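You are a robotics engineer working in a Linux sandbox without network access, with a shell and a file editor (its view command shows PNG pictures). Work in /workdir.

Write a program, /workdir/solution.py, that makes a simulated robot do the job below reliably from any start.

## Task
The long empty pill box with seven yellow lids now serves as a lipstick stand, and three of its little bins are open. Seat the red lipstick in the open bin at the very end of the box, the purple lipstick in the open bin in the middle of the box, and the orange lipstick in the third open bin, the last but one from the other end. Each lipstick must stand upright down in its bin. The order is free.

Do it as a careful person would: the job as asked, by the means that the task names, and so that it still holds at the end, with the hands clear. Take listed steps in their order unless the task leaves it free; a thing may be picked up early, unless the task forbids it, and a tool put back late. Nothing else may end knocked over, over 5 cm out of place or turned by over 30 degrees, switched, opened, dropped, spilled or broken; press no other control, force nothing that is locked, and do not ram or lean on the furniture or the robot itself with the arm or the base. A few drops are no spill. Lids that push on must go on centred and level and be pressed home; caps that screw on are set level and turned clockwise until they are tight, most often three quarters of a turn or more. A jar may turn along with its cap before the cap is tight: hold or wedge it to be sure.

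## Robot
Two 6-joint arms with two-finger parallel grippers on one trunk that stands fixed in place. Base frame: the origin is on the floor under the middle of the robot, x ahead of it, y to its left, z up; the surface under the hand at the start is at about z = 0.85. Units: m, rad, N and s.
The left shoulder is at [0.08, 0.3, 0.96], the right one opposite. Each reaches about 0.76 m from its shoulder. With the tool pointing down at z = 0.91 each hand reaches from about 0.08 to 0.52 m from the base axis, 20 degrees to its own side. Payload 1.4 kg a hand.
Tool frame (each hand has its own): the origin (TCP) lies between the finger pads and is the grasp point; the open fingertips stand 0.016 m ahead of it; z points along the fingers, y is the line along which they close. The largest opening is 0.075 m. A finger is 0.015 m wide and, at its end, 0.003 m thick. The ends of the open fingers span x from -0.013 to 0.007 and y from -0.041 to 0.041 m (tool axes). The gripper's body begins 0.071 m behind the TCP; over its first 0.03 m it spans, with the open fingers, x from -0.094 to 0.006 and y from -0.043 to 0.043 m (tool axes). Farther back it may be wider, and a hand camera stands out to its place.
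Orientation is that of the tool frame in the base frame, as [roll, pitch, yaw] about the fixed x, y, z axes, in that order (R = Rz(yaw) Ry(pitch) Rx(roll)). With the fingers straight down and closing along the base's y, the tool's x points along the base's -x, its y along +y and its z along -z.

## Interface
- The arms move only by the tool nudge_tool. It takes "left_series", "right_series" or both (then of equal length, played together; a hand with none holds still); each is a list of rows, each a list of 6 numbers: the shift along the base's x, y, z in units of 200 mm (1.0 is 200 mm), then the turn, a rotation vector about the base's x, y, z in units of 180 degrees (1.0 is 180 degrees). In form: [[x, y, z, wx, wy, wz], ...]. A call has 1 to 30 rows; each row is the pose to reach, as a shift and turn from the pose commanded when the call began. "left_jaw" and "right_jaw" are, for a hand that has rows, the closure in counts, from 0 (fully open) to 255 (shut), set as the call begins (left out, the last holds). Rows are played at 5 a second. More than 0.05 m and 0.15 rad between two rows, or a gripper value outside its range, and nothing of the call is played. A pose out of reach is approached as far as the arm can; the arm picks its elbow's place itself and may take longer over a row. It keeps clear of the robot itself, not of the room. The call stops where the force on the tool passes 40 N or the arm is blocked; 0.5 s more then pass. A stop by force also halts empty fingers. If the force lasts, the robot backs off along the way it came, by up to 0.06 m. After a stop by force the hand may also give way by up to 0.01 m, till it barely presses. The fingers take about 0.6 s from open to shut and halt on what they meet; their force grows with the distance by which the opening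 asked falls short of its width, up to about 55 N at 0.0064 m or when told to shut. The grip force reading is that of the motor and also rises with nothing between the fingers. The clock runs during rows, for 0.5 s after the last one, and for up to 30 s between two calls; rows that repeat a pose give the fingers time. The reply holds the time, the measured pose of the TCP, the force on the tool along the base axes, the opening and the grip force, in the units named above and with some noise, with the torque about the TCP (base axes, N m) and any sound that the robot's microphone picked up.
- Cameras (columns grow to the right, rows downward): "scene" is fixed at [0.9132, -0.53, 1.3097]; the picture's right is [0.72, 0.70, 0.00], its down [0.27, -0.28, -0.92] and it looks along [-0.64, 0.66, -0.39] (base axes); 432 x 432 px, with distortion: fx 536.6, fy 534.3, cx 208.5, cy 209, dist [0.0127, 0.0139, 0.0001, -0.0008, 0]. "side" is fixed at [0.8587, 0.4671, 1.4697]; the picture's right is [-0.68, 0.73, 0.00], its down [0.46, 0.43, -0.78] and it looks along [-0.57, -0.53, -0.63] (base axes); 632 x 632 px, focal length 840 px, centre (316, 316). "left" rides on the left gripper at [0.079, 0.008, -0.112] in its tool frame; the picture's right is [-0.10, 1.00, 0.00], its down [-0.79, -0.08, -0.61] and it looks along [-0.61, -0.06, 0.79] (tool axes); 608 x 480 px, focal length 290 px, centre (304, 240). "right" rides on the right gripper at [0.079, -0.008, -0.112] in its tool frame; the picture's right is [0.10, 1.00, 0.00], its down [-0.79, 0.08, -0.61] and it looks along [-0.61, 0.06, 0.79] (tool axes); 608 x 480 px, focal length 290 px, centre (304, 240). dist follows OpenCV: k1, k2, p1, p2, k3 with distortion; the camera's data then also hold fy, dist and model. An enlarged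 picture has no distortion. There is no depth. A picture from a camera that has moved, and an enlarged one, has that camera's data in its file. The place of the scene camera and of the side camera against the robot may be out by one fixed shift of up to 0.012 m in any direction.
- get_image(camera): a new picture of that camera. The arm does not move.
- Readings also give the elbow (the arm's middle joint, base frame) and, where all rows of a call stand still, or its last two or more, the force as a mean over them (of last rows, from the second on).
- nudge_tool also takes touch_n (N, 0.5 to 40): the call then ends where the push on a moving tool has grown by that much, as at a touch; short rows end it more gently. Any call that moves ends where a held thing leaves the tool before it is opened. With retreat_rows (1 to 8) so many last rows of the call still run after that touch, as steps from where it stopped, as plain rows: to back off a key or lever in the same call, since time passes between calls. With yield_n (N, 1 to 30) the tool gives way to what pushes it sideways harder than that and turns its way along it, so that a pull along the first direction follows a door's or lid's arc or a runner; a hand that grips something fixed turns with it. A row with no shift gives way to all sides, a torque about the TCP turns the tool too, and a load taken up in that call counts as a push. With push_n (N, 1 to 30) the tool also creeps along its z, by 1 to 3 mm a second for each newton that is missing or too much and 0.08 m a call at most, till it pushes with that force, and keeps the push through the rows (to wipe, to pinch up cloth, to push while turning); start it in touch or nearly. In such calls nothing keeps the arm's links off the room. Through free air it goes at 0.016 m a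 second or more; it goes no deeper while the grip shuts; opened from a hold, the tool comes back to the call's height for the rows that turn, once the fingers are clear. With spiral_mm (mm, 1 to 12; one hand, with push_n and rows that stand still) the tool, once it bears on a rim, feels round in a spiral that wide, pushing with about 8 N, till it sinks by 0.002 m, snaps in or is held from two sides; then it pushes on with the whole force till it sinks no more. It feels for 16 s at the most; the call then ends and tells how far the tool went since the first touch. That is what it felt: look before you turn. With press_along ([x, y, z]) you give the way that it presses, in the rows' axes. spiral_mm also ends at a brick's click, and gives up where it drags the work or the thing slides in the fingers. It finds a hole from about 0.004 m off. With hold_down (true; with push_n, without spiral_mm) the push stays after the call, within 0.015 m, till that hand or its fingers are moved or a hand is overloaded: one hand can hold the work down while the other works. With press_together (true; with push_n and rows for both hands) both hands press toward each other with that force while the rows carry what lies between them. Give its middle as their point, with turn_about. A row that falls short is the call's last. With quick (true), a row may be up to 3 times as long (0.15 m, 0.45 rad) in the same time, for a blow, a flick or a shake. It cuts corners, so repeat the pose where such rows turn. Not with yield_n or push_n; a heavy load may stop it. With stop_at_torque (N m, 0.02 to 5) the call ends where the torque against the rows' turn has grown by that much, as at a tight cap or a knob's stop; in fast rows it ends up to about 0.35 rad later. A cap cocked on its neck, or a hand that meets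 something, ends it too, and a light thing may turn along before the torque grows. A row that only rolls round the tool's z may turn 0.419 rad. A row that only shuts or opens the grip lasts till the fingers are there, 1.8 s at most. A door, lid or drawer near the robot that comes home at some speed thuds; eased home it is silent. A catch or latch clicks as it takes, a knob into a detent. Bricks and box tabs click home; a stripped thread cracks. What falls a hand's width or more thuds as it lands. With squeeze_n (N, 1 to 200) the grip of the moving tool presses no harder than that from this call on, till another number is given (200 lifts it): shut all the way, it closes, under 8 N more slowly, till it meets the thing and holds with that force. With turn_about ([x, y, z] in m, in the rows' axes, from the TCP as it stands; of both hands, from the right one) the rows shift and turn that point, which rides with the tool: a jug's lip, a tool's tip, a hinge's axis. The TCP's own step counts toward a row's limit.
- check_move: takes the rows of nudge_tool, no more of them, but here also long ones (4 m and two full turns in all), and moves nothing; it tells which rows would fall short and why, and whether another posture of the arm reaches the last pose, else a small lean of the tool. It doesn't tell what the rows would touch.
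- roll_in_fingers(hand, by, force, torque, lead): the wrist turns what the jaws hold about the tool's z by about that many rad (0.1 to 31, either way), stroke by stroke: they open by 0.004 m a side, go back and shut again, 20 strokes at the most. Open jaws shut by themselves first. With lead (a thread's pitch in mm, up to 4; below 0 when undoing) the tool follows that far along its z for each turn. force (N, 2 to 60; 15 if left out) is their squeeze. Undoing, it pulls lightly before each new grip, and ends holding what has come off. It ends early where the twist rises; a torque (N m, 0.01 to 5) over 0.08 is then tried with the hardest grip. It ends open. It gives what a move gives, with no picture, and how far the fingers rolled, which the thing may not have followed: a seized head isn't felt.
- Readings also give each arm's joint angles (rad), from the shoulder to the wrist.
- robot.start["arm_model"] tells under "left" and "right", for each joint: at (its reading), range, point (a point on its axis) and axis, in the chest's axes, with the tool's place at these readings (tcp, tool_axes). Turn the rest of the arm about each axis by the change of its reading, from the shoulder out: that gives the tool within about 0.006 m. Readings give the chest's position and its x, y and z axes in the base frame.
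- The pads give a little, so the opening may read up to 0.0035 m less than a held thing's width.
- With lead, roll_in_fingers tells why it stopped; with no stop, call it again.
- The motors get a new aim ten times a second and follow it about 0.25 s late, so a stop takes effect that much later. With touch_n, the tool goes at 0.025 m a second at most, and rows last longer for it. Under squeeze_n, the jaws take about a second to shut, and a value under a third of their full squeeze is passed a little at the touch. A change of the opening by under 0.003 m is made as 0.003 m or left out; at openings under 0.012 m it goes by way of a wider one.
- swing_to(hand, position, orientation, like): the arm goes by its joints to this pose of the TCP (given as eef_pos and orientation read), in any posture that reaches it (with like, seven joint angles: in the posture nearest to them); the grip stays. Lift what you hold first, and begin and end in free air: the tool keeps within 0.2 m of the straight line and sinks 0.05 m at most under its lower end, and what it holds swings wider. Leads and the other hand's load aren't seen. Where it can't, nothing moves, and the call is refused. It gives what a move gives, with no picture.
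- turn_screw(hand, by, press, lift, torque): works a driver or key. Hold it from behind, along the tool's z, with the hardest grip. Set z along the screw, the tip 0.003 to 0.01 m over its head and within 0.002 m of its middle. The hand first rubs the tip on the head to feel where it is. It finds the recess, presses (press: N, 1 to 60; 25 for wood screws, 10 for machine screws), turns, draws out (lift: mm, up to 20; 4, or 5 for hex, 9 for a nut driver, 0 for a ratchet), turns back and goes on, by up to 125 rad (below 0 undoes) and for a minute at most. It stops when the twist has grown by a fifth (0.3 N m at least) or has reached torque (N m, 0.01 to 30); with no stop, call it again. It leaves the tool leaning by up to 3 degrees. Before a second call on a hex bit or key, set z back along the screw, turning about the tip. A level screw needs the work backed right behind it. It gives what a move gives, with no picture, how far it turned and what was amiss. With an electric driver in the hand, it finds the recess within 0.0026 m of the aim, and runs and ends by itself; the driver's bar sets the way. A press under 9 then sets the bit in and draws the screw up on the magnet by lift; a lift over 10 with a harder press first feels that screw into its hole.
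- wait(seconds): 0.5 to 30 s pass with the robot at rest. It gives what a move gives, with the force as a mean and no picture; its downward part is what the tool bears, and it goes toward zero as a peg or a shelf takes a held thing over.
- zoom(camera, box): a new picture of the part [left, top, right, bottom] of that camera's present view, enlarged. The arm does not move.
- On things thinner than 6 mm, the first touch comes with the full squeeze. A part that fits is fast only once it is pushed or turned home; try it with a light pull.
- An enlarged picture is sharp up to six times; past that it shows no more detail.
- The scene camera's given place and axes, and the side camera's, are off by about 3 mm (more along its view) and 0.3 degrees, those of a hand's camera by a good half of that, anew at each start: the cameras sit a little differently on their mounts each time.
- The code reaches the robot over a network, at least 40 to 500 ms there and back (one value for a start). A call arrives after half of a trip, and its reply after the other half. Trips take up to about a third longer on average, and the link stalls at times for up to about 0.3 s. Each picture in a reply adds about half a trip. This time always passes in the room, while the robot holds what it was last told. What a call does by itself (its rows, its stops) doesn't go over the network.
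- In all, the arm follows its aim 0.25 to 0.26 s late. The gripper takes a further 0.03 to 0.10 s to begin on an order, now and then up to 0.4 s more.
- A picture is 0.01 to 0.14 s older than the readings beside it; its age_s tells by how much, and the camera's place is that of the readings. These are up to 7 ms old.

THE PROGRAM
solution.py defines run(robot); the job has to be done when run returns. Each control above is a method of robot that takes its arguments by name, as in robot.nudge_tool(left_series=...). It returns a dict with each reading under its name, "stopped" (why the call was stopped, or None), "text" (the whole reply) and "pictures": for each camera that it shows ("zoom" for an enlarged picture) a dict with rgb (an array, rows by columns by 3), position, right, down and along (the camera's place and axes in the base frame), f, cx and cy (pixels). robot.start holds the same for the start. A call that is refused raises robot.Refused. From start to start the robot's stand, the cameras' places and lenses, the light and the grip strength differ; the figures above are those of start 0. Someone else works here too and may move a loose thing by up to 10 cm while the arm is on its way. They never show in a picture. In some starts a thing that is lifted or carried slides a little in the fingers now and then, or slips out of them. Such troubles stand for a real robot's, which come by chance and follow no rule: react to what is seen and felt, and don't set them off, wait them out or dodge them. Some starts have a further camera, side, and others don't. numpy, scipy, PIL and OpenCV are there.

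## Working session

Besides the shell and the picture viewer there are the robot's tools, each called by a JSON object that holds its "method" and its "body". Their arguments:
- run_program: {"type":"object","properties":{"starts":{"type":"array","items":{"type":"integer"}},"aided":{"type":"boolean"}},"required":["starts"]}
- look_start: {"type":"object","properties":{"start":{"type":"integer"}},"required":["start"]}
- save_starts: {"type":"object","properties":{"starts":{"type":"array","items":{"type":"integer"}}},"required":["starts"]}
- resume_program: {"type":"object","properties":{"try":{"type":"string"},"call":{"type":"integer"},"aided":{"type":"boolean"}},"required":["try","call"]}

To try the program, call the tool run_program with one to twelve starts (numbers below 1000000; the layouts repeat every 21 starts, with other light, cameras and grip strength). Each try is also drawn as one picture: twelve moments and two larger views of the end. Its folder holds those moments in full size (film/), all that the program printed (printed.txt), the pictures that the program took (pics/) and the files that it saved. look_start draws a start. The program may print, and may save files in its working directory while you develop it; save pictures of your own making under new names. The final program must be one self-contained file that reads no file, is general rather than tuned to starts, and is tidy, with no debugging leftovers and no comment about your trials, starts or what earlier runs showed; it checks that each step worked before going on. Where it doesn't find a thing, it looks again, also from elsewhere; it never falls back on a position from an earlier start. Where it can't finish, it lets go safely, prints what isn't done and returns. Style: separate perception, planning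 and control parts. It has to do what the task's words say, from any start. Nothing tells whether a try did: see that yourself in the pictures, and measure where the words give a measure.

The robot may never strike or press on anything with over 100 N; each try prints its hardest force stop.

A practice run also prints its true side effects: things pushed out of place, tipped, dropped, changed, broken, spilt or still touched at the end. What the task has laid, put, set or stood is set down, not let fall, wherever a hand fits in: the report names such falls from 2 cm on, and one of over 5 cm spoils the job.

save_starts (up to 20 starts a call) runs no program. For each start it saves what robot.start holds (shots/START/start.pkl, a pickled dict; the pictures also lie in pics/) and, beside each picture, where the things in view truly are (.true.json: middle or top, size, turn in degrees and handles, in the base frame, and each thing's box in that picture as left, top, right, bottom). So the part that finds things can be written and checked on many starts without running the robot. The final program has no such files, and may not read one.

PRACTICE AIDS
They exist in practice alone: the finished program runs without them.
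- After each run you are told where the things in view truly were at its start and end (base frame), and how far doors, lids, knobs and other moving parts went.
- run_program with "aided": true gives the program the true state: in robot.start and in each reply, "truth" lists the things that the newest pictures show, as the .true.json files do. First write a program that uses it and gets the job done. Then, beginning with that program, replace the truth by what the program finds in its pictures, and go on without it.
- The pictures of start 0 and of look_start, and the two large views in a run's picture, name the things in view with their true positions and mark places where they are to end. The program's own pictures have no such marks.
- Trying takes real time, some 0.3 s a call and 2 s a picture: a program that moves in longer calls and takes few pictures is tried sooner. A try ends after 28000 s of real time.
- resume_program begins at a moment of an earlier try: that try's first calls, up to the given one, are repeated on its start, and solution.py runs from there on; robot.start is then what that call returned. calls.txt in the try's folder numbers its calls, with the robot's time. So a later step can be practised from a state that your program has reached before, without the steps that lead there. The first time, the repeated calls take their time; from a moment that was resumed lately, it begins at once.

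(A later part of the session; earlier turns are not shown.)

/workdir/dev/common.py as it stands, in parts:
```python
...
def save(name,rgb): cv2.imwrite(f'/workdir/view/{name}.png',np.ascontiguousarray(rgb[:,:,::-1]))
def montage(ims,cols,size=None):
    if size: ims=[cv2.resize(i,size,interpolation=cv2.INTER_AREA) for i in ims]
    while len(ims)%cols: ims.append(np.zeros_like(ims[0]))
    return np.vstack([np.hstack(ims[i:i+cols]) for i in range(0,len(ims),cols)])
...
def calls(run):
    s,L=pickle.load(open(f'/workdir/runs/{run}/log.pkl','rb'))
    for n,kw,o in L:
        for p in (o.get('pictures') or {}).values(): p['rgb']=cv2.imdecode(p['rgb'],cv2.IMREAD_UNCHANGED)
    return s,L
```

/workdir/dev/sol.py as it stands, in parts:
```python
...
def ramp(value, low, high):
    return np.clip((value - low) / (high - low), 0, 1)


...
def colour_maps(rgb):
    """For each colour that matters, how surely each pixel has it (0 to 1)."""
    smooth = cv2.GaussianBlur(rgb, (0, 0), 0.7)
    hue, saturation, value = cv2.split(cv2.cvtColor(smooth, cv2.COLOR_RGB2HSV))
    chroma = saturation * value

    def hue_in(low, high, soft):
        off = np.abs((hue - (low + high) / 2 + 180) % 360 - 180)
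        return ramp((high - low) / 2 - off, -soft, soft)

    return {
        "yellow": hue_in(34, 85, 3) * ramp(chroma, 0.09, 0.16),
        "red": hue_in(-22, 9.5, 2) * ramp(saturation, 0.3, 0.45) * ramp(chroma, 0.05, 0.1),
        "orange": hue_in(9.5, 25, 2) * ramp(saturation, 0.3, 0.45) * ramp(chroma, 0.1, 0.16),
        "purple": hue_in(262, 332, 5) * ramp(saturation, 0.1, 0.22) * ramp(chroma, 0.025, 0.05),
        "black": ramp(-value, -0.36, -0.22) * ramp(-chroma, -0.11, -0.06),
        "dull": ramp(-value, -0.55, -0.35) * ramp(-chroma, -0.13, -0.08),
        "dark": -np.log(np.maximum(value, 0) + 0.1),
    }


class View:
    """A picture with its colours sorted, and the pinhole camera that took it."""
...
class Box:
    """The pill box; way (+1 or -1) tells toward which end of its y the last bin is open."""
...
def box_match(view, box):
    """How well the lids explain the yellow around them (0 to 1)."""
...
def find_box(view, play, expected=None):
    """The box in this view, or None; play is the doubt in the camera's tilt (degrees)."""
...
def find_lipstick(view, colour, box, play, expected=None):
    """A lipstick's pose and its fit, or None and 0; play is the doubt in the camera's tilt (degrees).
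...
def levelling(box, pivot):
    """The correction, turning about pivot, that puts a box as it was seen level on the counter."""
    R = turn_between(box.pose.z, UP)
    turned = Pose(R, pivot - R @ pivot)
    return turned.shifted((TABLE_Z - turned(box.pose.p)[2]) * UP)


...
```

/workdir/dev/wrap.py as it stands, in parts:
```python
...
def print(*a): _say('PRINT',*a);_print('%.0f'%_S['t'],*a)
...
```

```bash
cd /workdir; cat dev/p3_control.py dev/p4_task.py
```

```text
# ----------------------------------------------------------------------------------------------
# Control
# ----------------------------------------------------------------------------------------------

SQUEEZE = 15  # N
FAST, SLOW = 0.025, 0.007  # m a row
# By how much (rad) each joint trails its command when it turns down, and when it turns up.
JOINT_LAG = np.array([[-4, -14.5, -9.5, -10, -6.5, -6], [4, 10, 5.5, 5.5, 7, 6]]) / 1000


class Mishap(Exception):
    """A step did not go as planned."""


def subdivided(poses, shift, angle):
    """The poses after the first, with more between so that no step is longer than these."""
    steps = []
    for a, b in zip(poses, poses[1:]):
        move, rotation = b.p - a.p, turn_of(b.R @ a.R.T)
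        count = int(max(np.linalg.norm(move) / shift, np.linalg.norm(rotation) / angle)) + 1
        steps += [Pose(turn(rotation * share) @ a.R, a.p + move * share)
                  for share in np.arange(1, count + 1) / count]
    return steps


class Hand:
    """One arm.  Its poses are true ones: the readings, plus the error that its camera has shown."""

    def __init__(self, robot, side):
        self.robot, self.side = robot, side
        self.outward = 1 if side == "left" else -1
        chest = Pose(np.transpose(robot.start["chest axes"]), np.array(robot.start["chest position"]))
        self.kinematics = Kinematics(robot.start["arm_model"][side], chest)
        self.error_turn, self.error_shift = np.eye(3), np.zeros(3)
        self.take_readings(robot.start)
        self.aim, self.is_shut = self.reading, False

    def take_readings(self, reply):
        self.reading = Pose(Rotation.from_euler("xyz", reply[f"{self.side}_orientation"]).as_matrix(),
                            np.array(reply[f"{self.side}_eef_pos"]))
        self.opening = reply[f"{self.side}_opening"]

    def as_true(self, reading):
        return Pose(self.error_turn @ reading.R, reading.p + self.error_shift)

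    def as_read(self, pose):
        return Pose(self.error_turn.T @ pose.R, pose.p - self.error_shift)

    @property
    def pose(self):
        return self.as_true(self.reading)

    def correct(self, correction):
        true = correction @ self.pose
        self.error_turn, self.error_shift = true.R @ self.reading.R.T, true.p - self.reading.p

    def solve(self, poses):
        return self.kinematics.solve([self.as_read(pose) for pose in poses])

    def poses(self, postures):
        return [self.as_true(pose) for pose in self.kinematics.poses(postures)]

    def look(self):
        view = View(self.robot.get_image(camera=self.side)["pictures"][self.side])
        view.camera = self.pose @ self.reading.inverse() @ view.camera
        return view

    def play(self, aims, **options):
        """Command these poses (as read) one after the other."""
        aims = subdivided([self.aim] + aims, 0.045, 0.14)
        for first in range(0, len(aims), 30):
            batch = aims[first:first + 30]
            rows = [[*((aim.p - self.aim.p) / 0.2).tolist(), *(turn_of(aim.R @ self.aim.R.T) / np.pi).tolist()]
                    for aim in batch]
            try:
                reply = self.robot.nudge_tool(**{f"{self.side}_series": rows}, **options)
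            except self.robot.Refused as refusal:
                raise Mishap(f"a move was refused: {refusal}") from refusal
            self.take_readings(reply)
            cut_short = reply["stopped"] or ("out of reach" in reply["text"] and "a pose is out of reach")
            self.aim = self.reading if cut_short else batch[-1]
            if cut_short:
                raise Mishap(cut_short)

    def follow(self, path, speed):
        """Go along a path, leading each joint by what its friction holds it back."""
        steps = subdivided([self.reading] + [self.as_read(pose) for pose in path], speed, 0.09)
        aimed, *postures = self.kinematics.solve([self.aim, self.reading] + steps)[0]
        lead, leading = aimed - postures[0], []
        for posture, motion in zip(postures, np.diff(postures, axis=0, append=postures[-1:])):
            lead = np.clip(lead + 3 * motion, *JOINT_LAG)
            leading.append(posture + lead)
        self.play(self.kinematics.poses(leading + leading[-1:]))

    def nudge(self, shift):
        self.play([self.aim.shifted(shift)] * 2)

    def relax(self):
        """Stop pressing on whatever the hand has met."""
        self.play([self.reading] * 2)

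    def go_to(self, goal):
        """Go straight to a pose nearby and work off what the arm falls short; False if it is held up."""
        last_gap = np.inf
        for _ in range(5):
            miss, twist = goal.p - self.pose.p, turn_of(goal.R @ self.pose.R.T)
            gap = np.linalg.norm(miss)
            if gap > max(0.005, last_gap - 0.001):
                self.relax()
                return False
            if gap > 0.005 or np.linalg.norm(twist) > 0.03:
                self.follow([goal], SLOW)
            elif np.any(np.abs(miss) > [0.002, 0.0012, 0.004]):
                self.nudge(miss)
            else:
                break
            last_gap = gap
        return True

    def lower_to(self, height, beyond):
        """Go down to a height and on by up to beyond, in small steps, until something bears the load."""
        self.rise(height + 0.01 - self.pose.p[2])
        lowest, lag = height - beyond, self.pose.p[2] - self.aim.p[2]
        while self.pose.p[2] > lowest + 0.001 and self.pose.p[2] - self.aim.p[2] < lag + 0.011:
            self.nudge(-np.clip(self.pose.p[2] - lowest, 0.002, 0.005) * UP)
        self.relax()

    def rise(self, by):
        self.follow([self.pose.shifted(by * UP)], SLOW)

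    def open_to(self, opening):
        self.is_shut = False
        self.play([self.aim] * 5, **{f"{self.side}_jaw": round(255 * (1 - opening / FULL))})

    def shut(self):
        self.is_shut = True
        self.play([self.aim] * 7, squeeze_n=SQUEEZE, **{f"{self.side}_jaw": 255})

    @property
    def holds(self):
        return self.is_shut and any(abs(self.opening - width) < 0.0055 for width in (2 * RADIUS, LENGTH))


# ----------------------------------------------------------------------------------------------
# The job
# ----------------------------------------------------------------------------------------------

FIXED_PLAY, FINE_PLAY, ROUGH_PLAY = 0.3, 0.8, 4.0   # doubt in a camera's tilt (degrees)
WORK_MIDDLE = np.array([0.55, 0.0, TABLE_Z])        # of the counter that both hands reach
LOOKOUTS = ((-0.03, 0.0), (-0.03, 0.2), (-0.13, 0.1))   # places to look at: ahead of and beside the box
MOST_TRIES = 12                                     # at each lipstick


class Impasse(Mishap):
    """There is nothing to try as things stand."""


class Job:
    def __init__(self, robot):
        self.robot = robot
        self.hands = [Hand(robot, side) for side in ("left", "right")]
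        self.fixed_cameras = [name for name in ("scene", "side") if name in robot.start["pictures"]]
        self.scene = Scene()
        self.last_pick = None

    def undone(self):
        return [colour for colour in BIN_OF if not self.scene.is_seated(colour)]

    # Looking

    def look(self, hand):
        """A hand's view, levelled by the box where that shows, and the play that is left in it."""
        view = hand.look()
        box = find_box(view, ROUGH_PLAY, self.scene.box)
        if box is None:
            return view, ROUGH_PLAY
        correction = levelling(box, hand.pose.p)
        hand.correct(correction)
        view.camera = correction @ view.camera
        self.scene.move_box(Box(correction @ box.pose, box.way))
        return view, FINE_PLAY

    def note_lipsticks(self, hand, view, play, colours, grip=None):
        """Take in those lipsticks that a hand's view shows clearly; returns their colours."""
        shape = hand_shape(hand.opening, grip)
        shape[:, :3] = hand.pose(shape[:, :3])
        seen = []
        for colour in colours:
            pose, fit = find_lipstick(view, colour, self.scene.box, play, self.scene.lipsticks.get(colour))
            if fit > 0.7 and shows_whole(view, pose, shape):
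                self.scene.note(colour, pose)
                seen.append(colour)
        return seen

    def look_from(self, hand, target, distance):
        """Bring one hand's camera to bear on a place, with the other hand out of the way."""
        self.park(but=hand)
        self.travel(hand, facing(target, 45, -20 * hand.outward, distance))

    def views_around(self):
        """Views with their play and their hand: one of each camera, then more from other places."""
        for name in self.fixed_cameras:
            yield View(self.robot.get_image(camera=name)["pictures"][name]), FIXED_PLAY, None
        for hand in self.hands:
            yield hand.look(), ROUGH_PLAY, hand
        for (ahead, aside), hand in product(LOOKOUTS, self.hands):
            middle = WORK_MIDDLE if self.scene.box is None else self.scene.box.pose.p
            self.look_from(hand, middle + [ahead, aside * hand.outward, 0], 0.19)
            yield hand.look(), ROUGH_PLAY, hand

    def survey(self, colours):
        """Look around until the box and these lipsticks are found, and tie the hands to the box."""
        anchored, sightings = False, {colour: [] for colour in colours}
        for count, (view, play, hand) in enumerate(self.views_around(), 1):
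            box = find_box(view, play, self.scene.box)
            if box is not None:
                if not anchored:
                    pivot = box.pose.p if hand is None else hand.pose.p
                    self.scene.move_box(Box(levelling(box, pivot) @ box.pose, box.way))
                    anchored = True
                correction = self.scene.box.pose @ box.pose.inverse()
                view.camera, play = correction @ view.camera, min(play, FINE_PLAY)
                if hand is not None:
                    hand.correct(correction)
            for colour, seen in sightings.items():
                pose, fit = find_lipstick(view, colour, self.scene.box, play)
                if fit > 0.65:
                    seen.append((view.camera.p, pose, fit))
            found = {colour: triangulate(seen) for colour, seen in sightings.items()}
            if (anchored and count >= len(self.fixed_cameras + self.hands)
                    and all(support > 1.25 for _, support in found.values())):
                break
        if not anchored:
            raise Impasse("the box is not to be seen")
        for colour, (pose, _) in found.items():
            self.scene.note(colour, pose)
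        if not self.scene.spots:
            self.scene.note_spots()

    def inspect(self):
        """Look at the bins from both sides; a lipstick counts as seated only if it is seen so."""
        seen = set()
        for hand in self.hands:
            self.look_from(hand, self.scene.box.pose.p + 0.025 * UP, 0.15)
            seen.update(self.note_lipsticks(hand, *self.look(hand), BIN_OF))
        for colour in set(BIN_OF) - seen:
            self.scene.note(colour, None)
        if self.undone():
            raise Mishap(f"not seen seated: {', '.join(self.undone())}")

    # Moving

    def travel(self, hand, goal, grip=None):
        hand.follow(plan_path(self.scene, hand, goal, hand_shape(hand.opening, grip)), FAST)

    def park(self, but=None):
        """Move the hands up to their own sides, where their cameras overlook the counter."""
        for hand in self.hands:
            goal = facing([0.41, 0.29 * hand.outward, TABLE_Z + 0.19], 50, -35 * hand.outward, 0)
            if hand is not but and np.linalg.norm(hand.pose.p - goal.p) > 0.04:
                self.travel(hand, goal)

    def pick_up(self, colour, reach):
        """Come in on a lipstick by sight, grip it and lift it; returns the grip."""
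        hand, resting, self.last_pick = reach.hand, reach.resting, reach
        hand.open_to(reach.opening)
        self.travel(hand, backed(resting @ reach.grip, STANDOFF))
        view, play = self.look(hand)
        self.note_lipsticks(hand, view, play, [other for other in self.undone() if other != colour])
        for distance in (0.045, 0, 0, 0, 0, None):
            pose, _ = find_lipstick(view, colour, self.scene.box, max(play, 1.5), resting)
            if pose is None and clarity(view, resting) > 0.6:
                self.scene.note(colour, None)
                raise Mishap(f"the {colour} lipstick is not where it was")
            pose = pose or resting
            self.scene.note(colour, pose)
            axis = self.scene.lipsticks[colour].z
            seen = resting.redirected(axis, pose.p + reach.grip.p[2] * (pose.z - axis))
            if np.linalg.norm(seen.p - resting.p) > 0.03 or angle_between(seen.z, resting.z) > 15:
                raise Mishap(f"the {colour} lipstick has moved")
            resting = seen
            if np.all(np.abs(hand.pose.inverse()((resting @ reach.grip).p)) < [0.004, 0.0025, 0.004]):
                break
            if distance is None:
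                raise Mishap(f"the fingers do not get round the {colour} lipstick")
            goal = backed(resting @ reach.grip, distance)
            if not hand.go_to(goal) and goal.p[2] < TABLE_Z + 0.03:
                # Fingertips that have met the counter are as far round a lying lipstick as they get.
                short = hand.pose.p - goal.p
                if np.all(np.abs(short - 0.008 * UP) < 0.005):
                    resting = resting.shifted(short[2] * UP)
                    break
            view = hand.look()
        grip = resting.inverse() @ hand.pose
        hand.shut()
        self.scene.note(colour, None)
        if not hand.holds:
            raise Mishap(f"the fingers missed the {colour} lipstick")
        hand.rise(HOVER)
        return grip

    def measure_grip(self, hand, colour, grip):
        """Look at the held lipstick and the box; returns the grip as it is now, the view and its play."""
        if not hand.holds:
            raise Mishap(f"the {colour} lipstick has left the fingers")
        view, play = self.look(hand)
        expected = hand.pose @ grip.inverse()
        pose = find_held(view, colour, expected, hand.pose, self.scene.box)
        if pose is not None:
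            grip = expected.redirected(pose.z, pose.p).inverse() @ hand.pose
        return grip, view, play

    def lower_into_place(self, hand, colour, grip, resting):
        """Line the held lipstick up over its place and lower it; returns the grip and if it is down."""
        in_bin = self.scene.box.covers(resting.p)
        on_box = self.scene.box.pose.inverse() @ resting
        for _ in range(6):
            grip, _, play = self.measure_grip(hand, colour, grip)
            if in_bin and play != FINE_PLAY:
                raise Mishap("the box does not show under the hand")
            if in_bin:
                resting = self.scene.box.pose @ on_box
            held = hand.pose @ grip.inverse()
            miss, tilt = resting.p + HOVER * UP - held.p, angle_between(resting.z, held.z)
            if np.linalg.norm(miss[:2]) > 0.025 or tilt > 12:
                return grip, False
            if tilt < 3 and np.all(np.abs(miss[:2]) < ([0.003, 0.002] if in_bin else 0.01)):
                break
            hand.go_to(resting.shifted(HOVER * UP) @ grip)
        else:
            return grip, False
        hand.lower_to((resting @ grip).p[2], -0.001 if in_bin else 0.02)
        grip, _, play = self.measure_grip(hand, colour, grip)
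        if (hand.pose @ grip.inverse()).p[2] < resting.p[2] + (0.005 if play == FINE_PLAY else 0.012):
            return grip, True
        hand.rise(HOVER)
        return grip, False

    def put_down(self, hand, colour, grip):
        """Carry the held lipstick to the best place that its grip allows, and set it down there."""
        for _ in range(5):
            grip, view, play = self.measure_grip(hand, colour, grip)
            self.note_lipsticks(hand, view, play, [other for other in self.undone() if other != colour], grip)
            reach = plan_put(self.scene, self.hands, hand, colour, grip)
            if reach is None:
                break
            self.travel(hand, reach.resting.shifted(HOVER * UP) @ grip, grip)
            grip, is_down = self.lower_into_place(hand, colour, grip, reach.resting)
            if is_down:
                return self.let_go(hand, colour, reach.opening, hand.pose @ grip.inverse())
        raise Mishap(f"the {colour} lipstick cannot be set down")

    def let_go(self, hand, colour, opening, expected):
        hand.open_to(opening)
        hand.follow([backed(hand.pose, STANDOFF)], SLOW)
        view, play = self.look(hand)
        pose, fit = find_lipstick(view, colour, self.scene.box, play, expected)
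        if fit < 0.65:
            raise Mishap(f"the {colour} lipstick does not show where it was set down")
        self.scene.note(colour, pose)

    def clear_hands(self):
        """Put back what a hand still holds, and move both hands out of the way."""
        pick = self.last_pick
        if pick is not None:
            pick.hand.rise(max(TABLE_Z + 0.1 - pick.hand.pose.p[2], 0))
            if pick.hand.holds:
                taken_at = pick.resting @ pick.grip
                self.travel(pick.hand, taken_at.shifted(HOVER * UP), pick.grip)
                pick.hand.lower_to(taken_at.p[2], 0.02)
                pick.hand.open_to(pick.opening)
                pick.hand.follow([backed(pick.hand.pose, STANDOFF)], SLOW)
            self.last_pick = None
        self.park()

    # The whole

    def move(self, colour):
        """Bring a lipstick to its bin, or a step nearer to it."""
        if colour not in self.scene.lipsticks:
            raise Impasse(f"the {colour} lipstick is not to be seen")
        reach = plan_pick(self.scene, self.hands, colour)
        if reach is None:
            raise Impasse(f"there is no way to take the {colour} lipstick")
        self.park(but=reach.hand)
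        self.put_down(reach.hand, colour, self.pick_up(colour, reach))

    def work(self):
        """Take turns at the lipsticks until all are seen seated; after a mishap, look afresh."""
        tries, surveyed = dict.fromkeys(BIN_OF, 0), False
        while tries[colour := min(self.undone() or BIN_OF, key=tries.get)] < MOST_TRIES:
            tries[colour] += 1
            try:
                if not surveyed:
                    self.clear_hands()
                    self.survey(self.undone())
                    surveyed = True
                if colour in self.undone():
                    self.move(colour)
                if not self.undone():
                    self.inspect()
                    break
            except Mishap as mishap:
                print(f"Looking afresh: {mishap}.")
                tries[colour] += 3 * isinstance(mishap, Impasse)
                surveyed = False
        try:
            self.clear_hands()
        except Mishap as mishap:
            print(f"The hands are not parked: {mishap}.")


def run(robot):
    job = Job(robot)
    job.work()
    undone = job.undone()
    print(f"Not seated: {', '.join(undone)}." if undone else "All three lipsticks stand in their bins.")
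```

```bash
cd /workdir/dev; cat common.py t_view.py wrap.py x_awk.py x_drop.py mk.sh sm.sh t_hue.py replay.py; ls ../runs
```

```text
import pickle, json, glob, numpy as np, cv2
def load(n): return pickle.load(open(f'/workdir/shots/{n}/start.pkl','rb'))
def truth(n):
    out={}
    for f in glob.glob(f'/workdir/shots/{n}/pics/*.true.json'):
        for t in json.load(open(f))['things']:
            k=t['name']
            if k=='lipstick cap': k+=str(t['centre'])
            out[k]=t
    return out
def save(name,rgb): cv2.imwrite(f'/workdir/view/{name}.png',np.ascontiguousarray(rgb[:,:,::-1]))
def montage(ims,cols,size=None):
    if size: ims=[cv2.resize(i,size,interpolation=cv2.INTER_AREA) for i in ims]
    while len(ims)%cols: ims.append(np.zeros_like(ims[0]))
    return np.vstack([np.hstack(ims[i:i+cols]) for i in range(0,len(ims),cols)])
def pic(run,name):
    d=json.load(open(f'/workdir/runs/{run}/pics/{name}.json'))
    d={k:(np.array(v) if isinstance(v,list) else v) for k,v in d.items()}
    d['rgb']=cv2.imread(f'/workdir/runs/{run}/pics/{name}.png')[:,:,::-1].copy()
    return d
np.set_printoptions(suppress=True,linewidth=170,precision=4)
def log(run):
    L=pickle.load(open(f'/workdir/runs/{run}/log.pkl','rb'))
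    for e in L:
        if e.get('kind')=='pic': e['pic']['rgb']=cv2.imdecode(e['pic']['rgb'],cv2.IMREAD_UNCHANGED)
    return L
def calls(run):
    s,L=pickle.load(open(f'/workdir/runs/{run}/log.pkl','rb'))
    for n,kw,o in L:
        for p in (o.get('pictures') or {}).values(): p['rgb']=cv2.imdecode(p['rgb'],cv2.IMREAD_UNCHANGED)
    return s,L
import sys
from replay import *
from sol import *
def draw(v,poses,half=110,scale=3):
    im=(np.clip(v.rgb,0,1)*255).astype(np.uint8);c=np.clip(v.project(poses[0]([0,0,.035])),half,v.size-half).astype(int)
    im=cv2.resize(im[c[1]-half:c[1]+half,c[0]-half:c[0]+half],None,fx=scale,fy=scale,interpolation=cv2.INTER_CUBIC)
    for p,col in zip(poses,((0,255,0),(0,200,255))):
        for h in(0,SEAM,LENGTH):
            for q in (v.project(p(ring(RADIUS,h,36)))-c+half+.5)*scale: cv2.circle(im,(int(q[0]),int(q[1])),1,col,-1)
    return im
if __name__=='__main__':
    run,colour=sys.argv[1:3];want=list(map(int,sys.argv[3:]))
    s,L=calls(run);ims=[]
    for i in want:
        p=list(L[i-1][2]['pictures'].values())[0];ims.append(p['rgb'])
    save('v',montage(ims,2))


# ---- development only ----
import pickle as _pk, traceback as _tb
_T=[];_LOG=[];_S={'t':0,'truth':None}
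def _say(*a): _T.append('%6.1f #%d '%(_S['t'],len(_LOG))+' '.join(str(x) for x in a))
def _f(v,k=1e3): return '['+' '.join('%.1f'%(x*k) for x in v)+']'
class _Proxy:
    def __init__(s,r): s._r=r;s.start=r.start;s.Refused=r.Refused
    def __getattr__(s,n):
        def call(**kw):
            o=getattr(s._r,n)(**kw);c=dict(o)
            if c.get('pictures'): c['pictures']={k:dict(v,rgb=cv2.imencode('.png',v['rgb'])[1]) for k,v in c['pictures'].items()}
            _LOG.append((n,kw,c));_S['t']=o.get('time',_S['t']) or _S['t']
            if o.get('truth'): _S['truth']=o['truth']
            if o.get('stopped'): _say('STOPPED',o['stopped'])
            return o
        return call
def _wrap(owner,name,after,before=None):
    f=owner[name] if isinstance(owner,dict) else getattr(owner,name)
    def g(*a,**k):
        if before: before(*a,**k)
        r=f(*a,**k)
        if after: after(r,*a,**k)
        return r
    if isinstance(owner,dict): owner[name]=g
    else: setattr(owner,name,g)
def _show(r):
    if r is None: return 'None'
    t=r.resting@r.grip;z=r.grip.z
    return '%s lean %.0f th %.0f az %.0f at %s ax %s op %.3f sc %.2f'%(r.hand.side,np.degrees(np.arctan2(z[0],-z[2])),angle_between(t.z,-UP),np.degrees(np.arctan2(t.z[1],t.z[0])),_f(r.resting.p),_f(r.resting.z,1),r.opening,r.score)
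_G=globals()
_wrap(Hand,'follow',lambda r,h,path,speed,**k:_say('  follow',h.side,'to',_f(path[-1].p),'miss',_f(path[-1].p-h.pose.p),_f(turn_of(path[-1].R@h.pose.R.T),57.3),'op %.1f'%(h.opening*1e3)))
_wrap(Hand,'correct',lambda r,h,c:_say('  error',h.side,_f(h.error_shift),_f(turn_of(h.error_turn),57.3)))
_wrap(Hand,'shut',lambda r,h:_say('shut',h.opening))
_wrap(Hand,'relax',lambda r,h:_say('  relax',_f(h.pose.p)))
_wrap(Hand,'lower_to',lambda r,h,z,b:_say('sunk',_f(h.pose.p),'to %.1f'%(z*1e3)))
_wrap(Hand,'nudge',lambda r,h,s,*a:_say('  nudge',_f(s),'at',_f(h.pose.p)))
_wrap(_G,'find_box',lambda r,v,*a:_say('  box',None if r is None else (_f(r.pose.p),_f(turn_of(r.pose.R),57.3),'%.2f'%box_match(v,r))))
_wrap(_G,'find_lipstick',lambda r,v,c,*a:_say('  lip',c,None if r[0] is None else (_f(r[0].p),_f(r[0].z,57.3),'%.2f'%r[1])))
_wrap(_G,'find_held',lambda r,v,c,e,t,b:_say('  held',c,None if r is None else (_f(r.p),_f(r.z,57.3),'slid',_f(r.p-e.p),'%.1f'%angle_between(r.z,e.z))))
_wrap(_G,'plan_pick',lambda r,s,h,c:_say('PICK',c,_show(r)))
_wrap(_G,'plan_put',lambda r,s,hs,h,c,g:_say('PUT',c,_show(r)))
for _n in('survey','inspect','clear_hands','let_go'):
    _wrap(Job,_n,None,lambda *a,_n=_n,**k:_say(_n.upper()))
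_wrap(Job,'survey',lambda r,j,c:[_say('  noted',k,_f(v.p),_f(v.z,1)) for k,v in j.scene.lipsticks.items() if k in c])
_print=print
def print(*a): _say('PRINT',*a);_print('%.0f'%_S['t'],*a)
_run=run
def run(robot):
    try: _run(_Proxy(robot))
    except Exception: _say(_tb.format_exc());_print(_tb.format_exc()[-900:])
    finally:
        open('trace.txt','w').write('\n'.join(_T)+'\n');_pk.dump((robot.start,_LOG),open('log.pkl','wb'))

_dest,_grips,_move=destinations,grips_for,Job.move;_todo={};MOST_TRIES=16
def _m(s,colour):
    global destinations,grips_for
    if not _todo:
        k=int(s.robot.start['pictures']['scene']['rgb'].sum())
        for i,c in enumerate(BIN_OF): _todo[c]=SCEN[(i+k)%len(SCEN)]
    sc=_todo.get(colour)
    if sc and colour in s.scene.lipsticks:
        seat=s.scene.box.seat(colour)
        try:
            if s.scene.lipsticks[colour].z[2]>.9:
                def d0(scene,hands,c):
                    sh=lipstick_shape(pose_along(UP,np.zeros(3)))
                    for tol in (10,35,65,180):
                        P=[pose_along(a,seat([x,y,RADIUS-BIN_FLOOR])-.035*a) for a in directions([90],24) for x in (-.10,-.13,-.16) for y in (-.04,0,.04) if np.degrees(np.arccos(min(abs(a[1]),1)))<tol]
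                        yield [t for p in P if clearances(scene,[p],sh,c)[1].min()>.03 for t in spun(p,180)]
                destinations=d0;grips_for=lambda p:[([grip_at(l,.012) for l in(-45,50,55)],WIDE)];return _move(s,colour)
            _todo[colour]=None;_say('PRINT scenario',colour,sc)
            def d1(scene,hands,c):
                seat=scene.box.seat(c)
                if sc=='wall': P=[pose_along(seat.R@[0,w,0],seat([-.034,-w*.035,RADIUS-BIN_FLOOR])) for w in(1,-1)]
                if sc=='cap': P=[pose_along(seat.R@heading(a),seat([-.06,0,RADIUS-BIN_FLOOR]-.035*heading(a))) for a in(.1,-.1)]
                if sc=='lids': P=[pose_along(seat.R@[0,w,0],scene.box.pose([-.006,.048-w*.035,RADIUS+LID_TOP])) for w in(1,-1)]
                yield [t for p in P for t in spun(p,45)]
            destinations=d1
            if sc!='cap': grips_for=lambda p:list(_grips(p))[-1:]
            _move(s,colour)
        finally: destinations,grips_for=_dest,_grips
        raise Mishap('scenario %s laid'%sc)
    return _move(s,colour)
Job.move=_m
SCEN=['wall',None,'wall']

_travel=Job.travel;_D={'left':None,'colour':None,'rng':None}
_put=Job.put_down
def _p(s,hand,colour,grip):
    _D['colour']=colour;return _put(s,hand,colour,grip)
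Job.put_down=_p
def _t(s,hand,goal,grip=None):
    if _D['rng'] is None:
        _D['rng']=np.random.default_rng(int(s.robot.start['pictures']['scene']['rgb'].sum())+SEED);_D['left']=set(DROP)
    rng=_D['rng']
    if grip is not None and _D['colour'] in _D['left'] and s.scene.box.covers((goal@grip.inverse()).p):
        _D['left'].discard(_D['colour']);f=rng.uniform(LOW,1.0)
        a=hand.pose;R=turn(turn_of(goal.R@a.R.T)*f)@a.R
        tilt=turn([rng.normal()*.06,rng.normal()*.1,0])
        hand.follow([Pose(tilt@R,a.p+f*(goal.p-a.p)+.003*UP)],FAST)
        _say('DROP',_D['colour'],'%.2f'%f);hand.open_to(.04);hand.shut()
        raise Mishap('dropped %s at %.2f'%(_D['colour'],f))
    return _travel(s,hand,goal,grip)
Job.travel=_t
SEED=0;LOW=0.3;DROP=('red','purple','orange')
#!/bin/sh
cd /workdir/dev; ./build.sh; cat sol.py wrap.py $1 > /workdir/solution.py; python -m py_compile /workdir/solution.py && wc -l sol.py
#!/bin/sh
# short summary of runs
for r in "$@"; do echo "== $r"; grep -E "PICK|PUT|PRINT|noted|Trace|Error" $r/trace.txt | grep -v "dropped" | sed 's/Looking afresh: //; s/op 0.050 //' | cut -c1-125; done
from common import *
from sol import *
from multiprocessing import Pool
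import os
def go(run):
    s,L=calls(run);P=[p for n,k,o in L for p in (o.get('pictures') or {}).values() if n=='get_image']
    rng=np.random.default_rng(0);out=[]
    for p in P[:2]+[P[i] for i in rng.choice(len(P),8,replace=False)]:
        v=View(p);b=find_box(v,4.)
        if b is None or box_match(v,b)<.85: continue
        m=cv2.erode(paint(v,b.lids()).astype(np.uint8),np.ones((3,3),np.uint8))>0
        sm=cv2.GaussianBlur(v.rgb,(0,0),.7);hsv=cv2.cvtColor(sm,cv2.COLOR_RGB2HSV)
        m&=(hsv[...,1]>.3)&(hsv[...,0]>27)&(hsv[...,0]<90)
        x=np.c_[hsv[m][:,0],sm[m][:,0]/v.gains[0]]
        if len(x): out.append(x[rng.integers(len(x),size=500)])
    return out
if __name__=='__main__':
    runs=[r for r in sorted(os.listdir('/workdir/runs')) if r[:3] in('011','012','013') or r=='016_start56']
    R=[x for r in Pool(2).map(go,runs,1) for x in r];X=np.concatenate(R);print(len(R))
    for lo,hi in((0,.5),(.5,.7),(.7,.85),(.85,.92),(.92,.95),(.95,.975),(.975,2)):
        h=X[(X[:,1]>=lo)&(X[:,1]<hi),0];print(lo,hi,len(h),np.percentile(h,[.1,.5,2,10,50,90]).round(1))
# replays a logged run with the current code and records the perception calls
import sys;sys.path.insert(0,'/workdir/dev')
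from common import *
import sol
class Done(BaseException): pass
class Fake:
    class Refused(Exception): pass
    def __init__(s,run,upto=10**9):
        s.start,s.L=calls(run);s.i=0;s.upto=min(upto,len(s.L))
    def __getattr__(s,n):
        def call(**kw):
            if s.i>=s.upto or s.L[s.i][0]!=n: raise Done
            s.i+=1;return s.L[s.i-1][2]
        return call
def replay(run,upto=10**9):
    r=Fake(run,upto);rec=[];old={}
    for name in('find_lipstick','find_held','find_box'):
        old[name]=f=getattr(sol,name)
        def g(*a,f=f,name=name):
            import copy
            v=copy.copy(a[0]);o=f(*a);rec.append((name,r.i,(v,)+a[1:],o));return o
        setattr(sol,name,g)
    try: sol.run(r)
    except Done: pass
    for k,f in old.items(): setattr(sol,k,f)
    return rec
003_start5
004_start5
005_start15
005_start2
005_start25
005_start35
005_start8
005_start9
006_start25
007_start25
008_start25
008_start35
008_start8
009_start25
009_start35
010_start35
010_start8
011_start40
011_start41
011_start42
011_start43
011_start44
011_start45
011_start46
011_start47
012_start46
012_start48
012_start49
012_start50
013_start51
013_start52
013_start53
013_start54
013_start55
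013_start56
013_start57
013_start58
013_start59
013_start60
014_start52
014_start53
015_start52
015_start53
016_start55
016_start56
```

```bash
cd /workdir/dev; python - <<'E'
import re
s=open('p1_percept.py').read()
s=s.replace('''    chroma = saturation * value

    def hue_in''','''    chroma = saturation * value
    glare = ramp(value, 0.6, 0.85)  # where red clips, orange looks yellower

    def hue_in''')
s=s.replace('"yellow": hue_in(34, 85, 3)','"yellow": hue_in(34 + 13 * glare, 85, 3)')
s=s.replace('"orange": hue_in(9.5, 25, 2)','"orange": hue_in(9.5, 25 + 20 * glare, 2)')
open('p1_percept.py','w').write(s)
E
cp sol.py sol_v14.py; ./build.sh
cat t_boxfix.py t_lipfix.py t_lipv.py t_liphand.py; python t_view.py 016_start56 orange 363 76 188 187
```

```text
from common import *
from sol import *
import sol,time,sys
for n in range(40):
    s=load(n);t=truth(n);c=np.array(t['thursday cell of the morning pill box']['top'])-[0,0,.003]
    out=[]
    for cam in ('scene','side'):
        t0=time.time();v=View(s['pictures'][cam]);b=find_box(v,.3)
        if b is None: out.append(cam+' NONE');continue
        out.append(f"{cam} m={box_match(v,b):.2f} way={b.way} d={np.round((b.pose.p-c)*1e3)} r={np.round(np.degrees(turn_of(b.pose.R)),1)} {time.time()-t0:.1f}s")
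    print(n,*out)
from common import *
from sol import *
import time
R=[];t0=time.time()
for n in range(40):
    s=load(n);T=truth(n)
    for cam in('scene','side'):
        v=View(s['pictures'][cam]);b=find_box(v,.3)
        if b is None: print(n,cam,'no box');continue
        off=b.pose.p-np.r_[np.array(T['purple lipstick']['centre'][:2])+[.1,0],.85]
        v.camera=v.camera.shifted(-off);b=Box(b.pose.shifted(-off),b.way)
        for c in BIN_OF:
            p,f=find_lipstick(v,c,b,.3)
            if p is None: print(n,cam,c,'none');continue
            e=p.p-np.r_[T[c+' lipstick']['centre'][:2],.85];tl=angle_between(p.z,UP)
            R.append(np.r_[e*1e3,tl,f])
            if np.linalg.norm(e)>.006 or tl>5 or f<.7: print(n,cam,c,R[-1].round(2))
print(np.percentile(R,[0,5,50,95,100],axis=0).round(2),time.time()-t0)
from common import *
from sol import *
def crop(v,pt,poses,maps,size=.07,out=250):
    u=v.project(pt);r=size*v.f/v.depth(pt);k=out/(2*r)
    M=np.array([[k,0,-(u[0]-r)*k],[0,k,-(u[1]-r)*k]])
    im=cv2.warpAffine((np.clip(v.rgb,0,1)*255).astype(np.uint8),M,(out,out),flags=cv2.INTER_CUBIC)
    for p in poses:
        if p is None: continue
        for c in (tube(0,SEAM),tube(SEAM,LENGTH)):
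            h=cv2.convexHull(((v.project(p(c))-u+r)*k).astype(np.float32));cv2.polylines(im,[np.rint(h*16).astype(np.int32)],True,(0,255,0),1,cv2.LINE_AA,4)
    m=np.dstack([np.clip(v.colours[x],0,1)*255 for x in maps]).astype(np.uint8)
    return [im,cv2.warpAffine(m,M,(out,out),flags=cv2.INTER_NEAREST)]
if __name__=='__main__':
  ims=[]
  for n,cam,c in ((2,'side','red'),(3,'scene','purple'),(4,'scene','red'),(4,'side','orange'),(12,'scene','purple'),(12,'side','orange'),(14,'scene','purple'),(20,'scene','purple'),(32,'side','red')):
    s=load(n);T=truth(n);v=View(s['pictures'][cam]);b=find_box(v,.3)
    off=b.pose.p-np.r_[np.array(T['purple lipstick']['centre'][:2])+[.1,0],.85]
    v.camera=v.camera.shifted(-off);b=Box(b.pose.shifted(-off),b.way)
    p,f=find_lipstick(v,c,b,.3)
    ims+=crop(v,np.array(T[c+' lipstick']['centre']),[p],(c,'dull','black'))
  save('v1',montage(ims,6))
from common import *
from sol import *
from t_lipv import crop
import time
def lip_truth(tr,c):
    t=[x for x in tr if x['name']==c+' lipstick']
    caps=[np.array(x['centre']) for x in tr if x['name']=='lipstick cap']
    if not t or not caps: return None
    m=np.array(t[0]['centre']);k=min(caps,key=lambda k:np.linalg.norm(k-m))
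    if np.linalg.norm(k-m)>.025: return None
    a=unit(k-m) if t[0]['tilt']>1 else UP
    return pose_along(a,m-a*.032),t[0]['tilt']
if __name__=='__main__':
  D=pickle.load(open('boxhand2.pkl','rb'));R={};ims=[];t0=time.time()
  for n,l,p,b,H,Ht,m,tr in D:
    if m<.7: continue
    own,stage=l.split()
    v=View(p);W=Ht@H.inverse();v.camera=W@v.camera;b=Box(W@b.pose,1)
    for c in BIN_OF:
        if c==own and stage in('lifted','hover','seated'): continue
        T=lip_truth(tr,c)
        if T is None: continue
        T,tilt=T
        if not v.contains(v.project(T(tube(0,LENGTH)))).all(): continue
        q,f=find_lipstick(v,c,b,1.0)
        key=(stage if c==own else 'other'+('bin' if T.p[0]>b.pose.p[0]-.03 else ''))
        if q is None: r=np.r_[np.full(4,np.nan),0]
        else: r=np.r_[(q.p-T.p)*1e3,angle_between(q.z,T.z),f]
        R.setdefault(key,[]).append(r)
        bad=q is not None and(np.linalg.norm(r[:3])>7 or r[3]>8)
        if bad or (c==own and f<.7):
            print(n,l,c,tilt,r.round(2))
            if len(ims)<36: ims+=crop(v,T([0,0,.035]),[q],(c,'dull','black'))
  for k,r in R.items():
    r=np.array(r);print(k,len(r),'missing',np.isnan(r[:,0]).sum());print(np.nanpercentile(r,[0,10,50,90,100],axis=0).round(2).T.tolist())
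  print(time.time()-t0);save('v1',montage(ims,6))Traceback (most recent call last):
  File "/workdir/dev/t_view.py", line 15, in <module>
    p=list(L[i-1][2]['pictures'].values())[0];ims.append(p['rgb'])
      ~~~~~~~~~~~~~~~~~~~~~~~~~~~~~~~~~~~~^^^
IndexError: list index out of range
```

View /workdir/view/v.png

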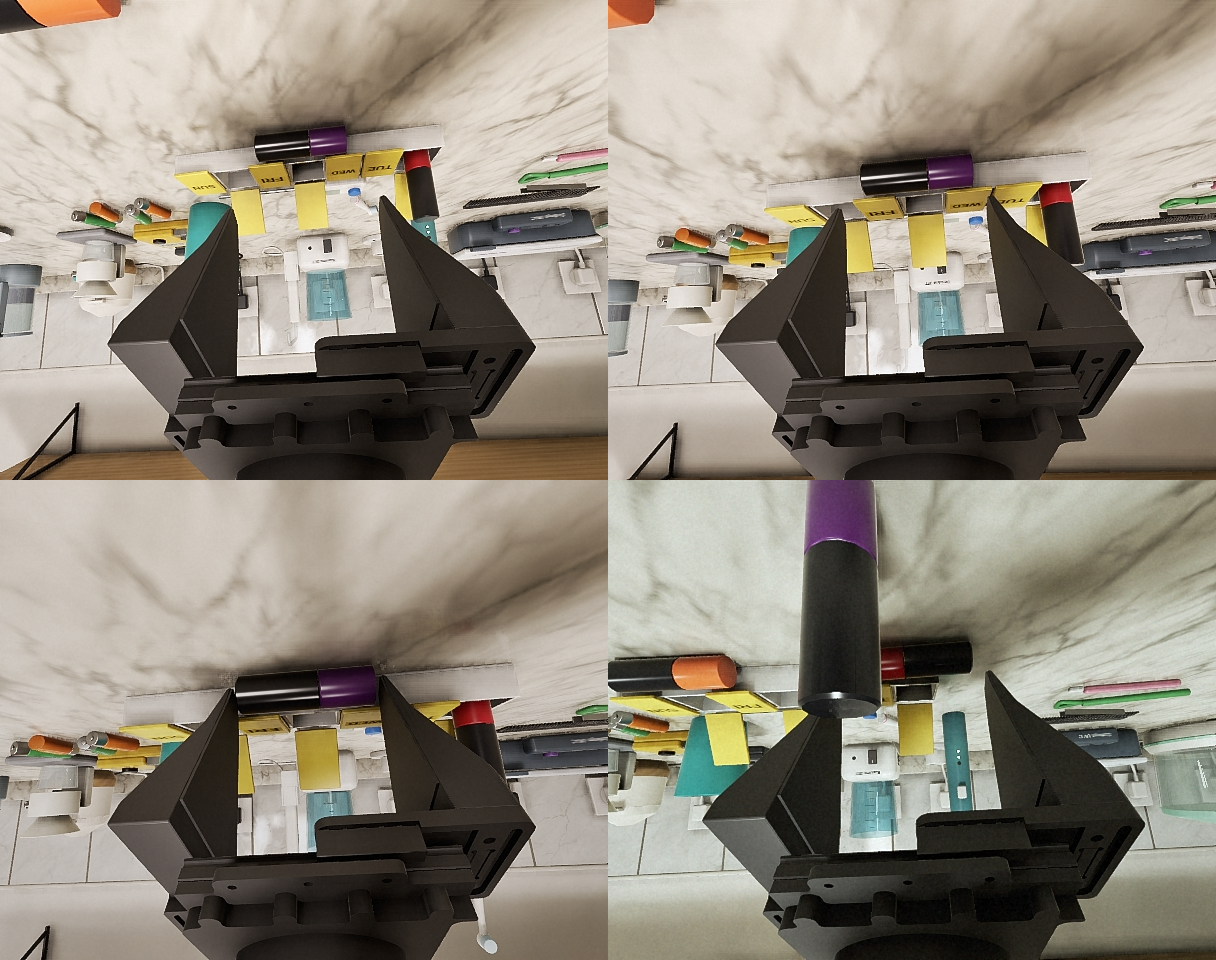

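```bash
cd /workdir/dev; cat > t_glare.py <<'E'
from common import *
import sol,sol_v14
from t_view import draw
ims=[]
for run,ids in (('016_start56',(363,76)),('016_start55',(296,351))):
    s,L=calls(run)
    for i in ids:
        p=list(L[i-1][2]['pictures'].values())[0]
        for m in (sol_v14,sol):
            v=m.View(p);b=m.find_box(v,4.)
            if b is not None:
                c=m.levelling(b,v.camera.p);v.camera=c@v.camera;b=m.Box(c@b.pose,b.way)
            q,f=m.find_lipstick(v,'orange',b,1.5)
            print(run,i,m.__name__,None if b is None else round(m.box_match(v,b),2),None if q is None else (q.p,q.z),round(f,2))
        ims+=[p['rgb'],(np.dstack([v.colours[k] for k in('orange','yellow','black')])*255).astype(np.uint8)]
save('v',montage(ims,4,(400,316)))
E
python t_glare.py; (python t_boxfix.py > /tmp/boxfix.txt &  python t_lipfix.py > /tmp/lipfix.txt; wait); cat /tmp/boxfix.txt | awk '{print $1,$3,$0}' | grep -o "NONE\|m=[0-9.]*" | sort | uniq -c | tr '\n' ' '; cat /tmp/lipfix.txt
```

```text
016_start56 363 sol_v14 0.72 None 0.0
016_start56 363 sol 0.72 (array([ 0.4809, -0.0765,  0.856 ]), array([ 0.0089, -0.9924, -0.1228])) 0.96
016_start56 76 sol_v14 0.96 None 0.0
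016_start56 76 sol 0.96 (array([ 0.4468, -0.0711,  0.8516]), array([ 0.0114, -0.9915, -0.1295])) 0.94
016_start55 296 sol_v14 0.96 None 0.0
016_start55 296 sol 0.96 (array([ 0.4725, -0.0623,  0.8562]), array([-0.0069, -0.9937, -0.112 ])) 0.98
016_start55 351 sol_v14 0.92 None 0.0
016_start55 351 sol 0.92 None 0.0
      2 m=0.83       6 m=0.84       8 m=0.85       6 m=0.86       4 m=0.87       6 m=0.88      12 m=0.89      28 m=0.90      11 m=0.91       9 m=0.92       3 m=0.93      20 m=0.94       5 m=0.95 2 side red [ 0.29 -3.08 11.28 10.63  0.82]
4 side orange [-3.42 -5.66 17.98  4.52  0.83]
12 side orange [-0.58  0.13 -0.    0.03  0.63]
32 side red [ 2.56 -3.82  1.17  5.98  0.87]
[[-3.42 -5.66 -0.    0.    0.63]
 [-1.23 -1.84 -0.    0.02  0.86]
 [-0.06 -0.11 -0.    0.07  0.97]
 [ 0.79  1.35  0.    0.16  0.99]
 [ 2.56  2.46 17.98 10.63  0.99]] 29.9374942779541
```

View /workdir/view/v.png

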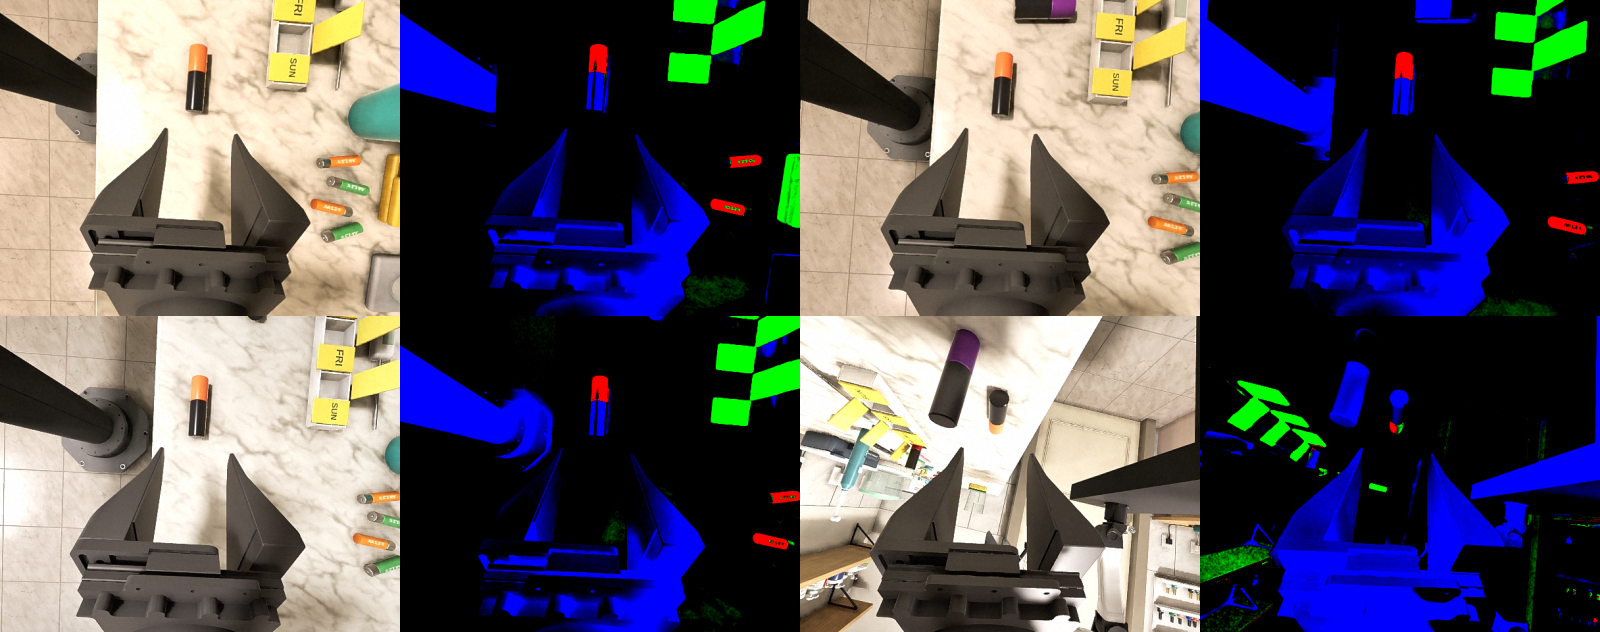

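```bash
cd /workdir/runs; for r in 016_start55 016_start56; do echo == $r; grep -n -B7 "has moved" $r/trace.txt | grep -E "lip |has moved|box" | cut -c1-140; done; echo; grep -h -E "PRINT" 01[1-5]*/trace.txt | sed 's/.*PRINT//' | sort | uniq -c | sort -rn
```

```text
== 016_start55
355- 364.9 #179   lip orange None
356- 364.9 #179   lip purple ('[602.8 35.6 860.9]', '[-1.3 -57.3 0.2]', '0.90')
358- 367.9 #181   lip purple ('[603.2 37.3 861.1]', '[-0.5 -57.3 -0.1]', '0.90')
360- 370.4 #183   lip purple ('[607.1 38.6 859.1]', '[14.5 -55.1 -6.0]', '0.88')
361: 370.4 #183 PRINT Looking afresh: the purple lipstick has moved.
422- 437.1 #210   lip orange None
423- 437.1 #210   lip purple ('[602.3 35.4 861.0]', '[-1.3 -57.3 0.2]', '0.91')
425- 440.0 #212   lip purple ('[603.4 37.7 861.1]', '[-0.8 -57.3 0.1]', '0.89')
427- 442.6 #214   lip purple ('[606.3 38.6 859.6]', '[14.5 -55.2 -5.0]', '0.88')
428: 442.6 #214 PRINT Looking afresh: the purple lipstick has moved.
489- 509.8 #241   lip orange None
490- 509.8 #241   lip purple ('[601.7 35.4 861.0]', '[-1.1 -57.3 0.1]', '0.87')
492- 512.7 #243   lip purple ('[602.5 37.8 861.0]', '[-0.7 -57.3 -0.1]', '0.88')
494- 515.2 #245   lip purple ('[605.7 38.2 859.4]', '[17.6 -54.1 -6.8]', '0.88')
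495: 515.2 #245 PRINT Looking afresh: the purple lipstick has moved.
== 016_start56
386- 371.4 #186   box ('[590.4 -7.2 853.5]', '[-0.7 -0.9 -1.8]', '0.93')
388- 371.4 #186   lip purple ('[450.9 69.6 849.5]', '[-0.5 0.3 57.3]', '0.93')
389- 371.4 #186   lip orange ('[550.3 -30.9 860.4]', '[0.4 -57.3 -0.2]', '0.61')
390- 371.4 #186   lip red ('[556.8 55.9 860.8]', '[-3.0 57.2 -0.3]', '0.69')
392- 374.5 #188   lip red ('[579.9 78.3 848.6]', '[-44.8 30.6 18.3]', '0.68')
393: 374.5 #188 PRINT Looking afresh: the red lipstick has moved.

     25  All three lipsticks stand in their bins.
      5  Looking afresh: there is no way to take the orange lipstick.
      4  scenario red wall
      4  scenario purple cap
      4  scenario orange wall
      3  Looking afresh: stopped in row 8 (left hand): the held thing left the tool; the commanded pose is now the measured one.
      2  Looking afresh: there is no way to take the red lipstick.
      2  Looking afresh: there is no way to take the purple lipstick.
      2  Looking afresh: the red lipstick has moved.
      2  Looking afresh: the red lipstick cannot be set down.
      2  Looking afresh: the orange lipstick does not show where it was set down.
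      2  Looking afresh: the fingers do not get round the red lipstick.
      1  Not seated: orange.
      1  Looking afresh: the purple lipstick has moved.
      1  Looking afresh: the purple lipstick cannot be set down.
      1  Looking afresh: the orange lipstick is not where it was.
      1  Looking afresh: the orange lipstick has moved.
      1  Looking afresh: stopped in row 7 (left hand): the held thing left the tool; the commanded pose is now the measured one.
      1  Looking afresh: stopped in row 6 (left hand): the held thing left the tool; the commanded pose is now the measured one.
      1  Looking afresh: stopped in row 2 (right hand): the force on the tool passed its limit at 40 N (the readings are from after the stop); the commanded pose is now the measured one.
      1  Looking afresh: scenario cap laid.
      1  Looking afresh: dropped red at 0.83.
      1  Looking afresh: dropped red at 0.78.
      1  Looking afresh: dropped red at 0.59.
      1  Looking afresh: dropped red at 0.55.
      1  Looking afresh: dropped purple at 0.72.
      1  Looking afresh: dropped purple at 0.71.
      1  Looking afresh: dropped purple at 0.50.
      1  Looking afresh: dropped purple at 0.37.
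      1  Looking afresh: dropped orange at 0.76.
      1  Looking afresh: dropped orange at 0.45.
      1  Looking afresh: dropped orange at 0.43.
      1  Looking afresh: dropped orange at 0.33.
      1  Looking afresh: a pose is out of reach.
```

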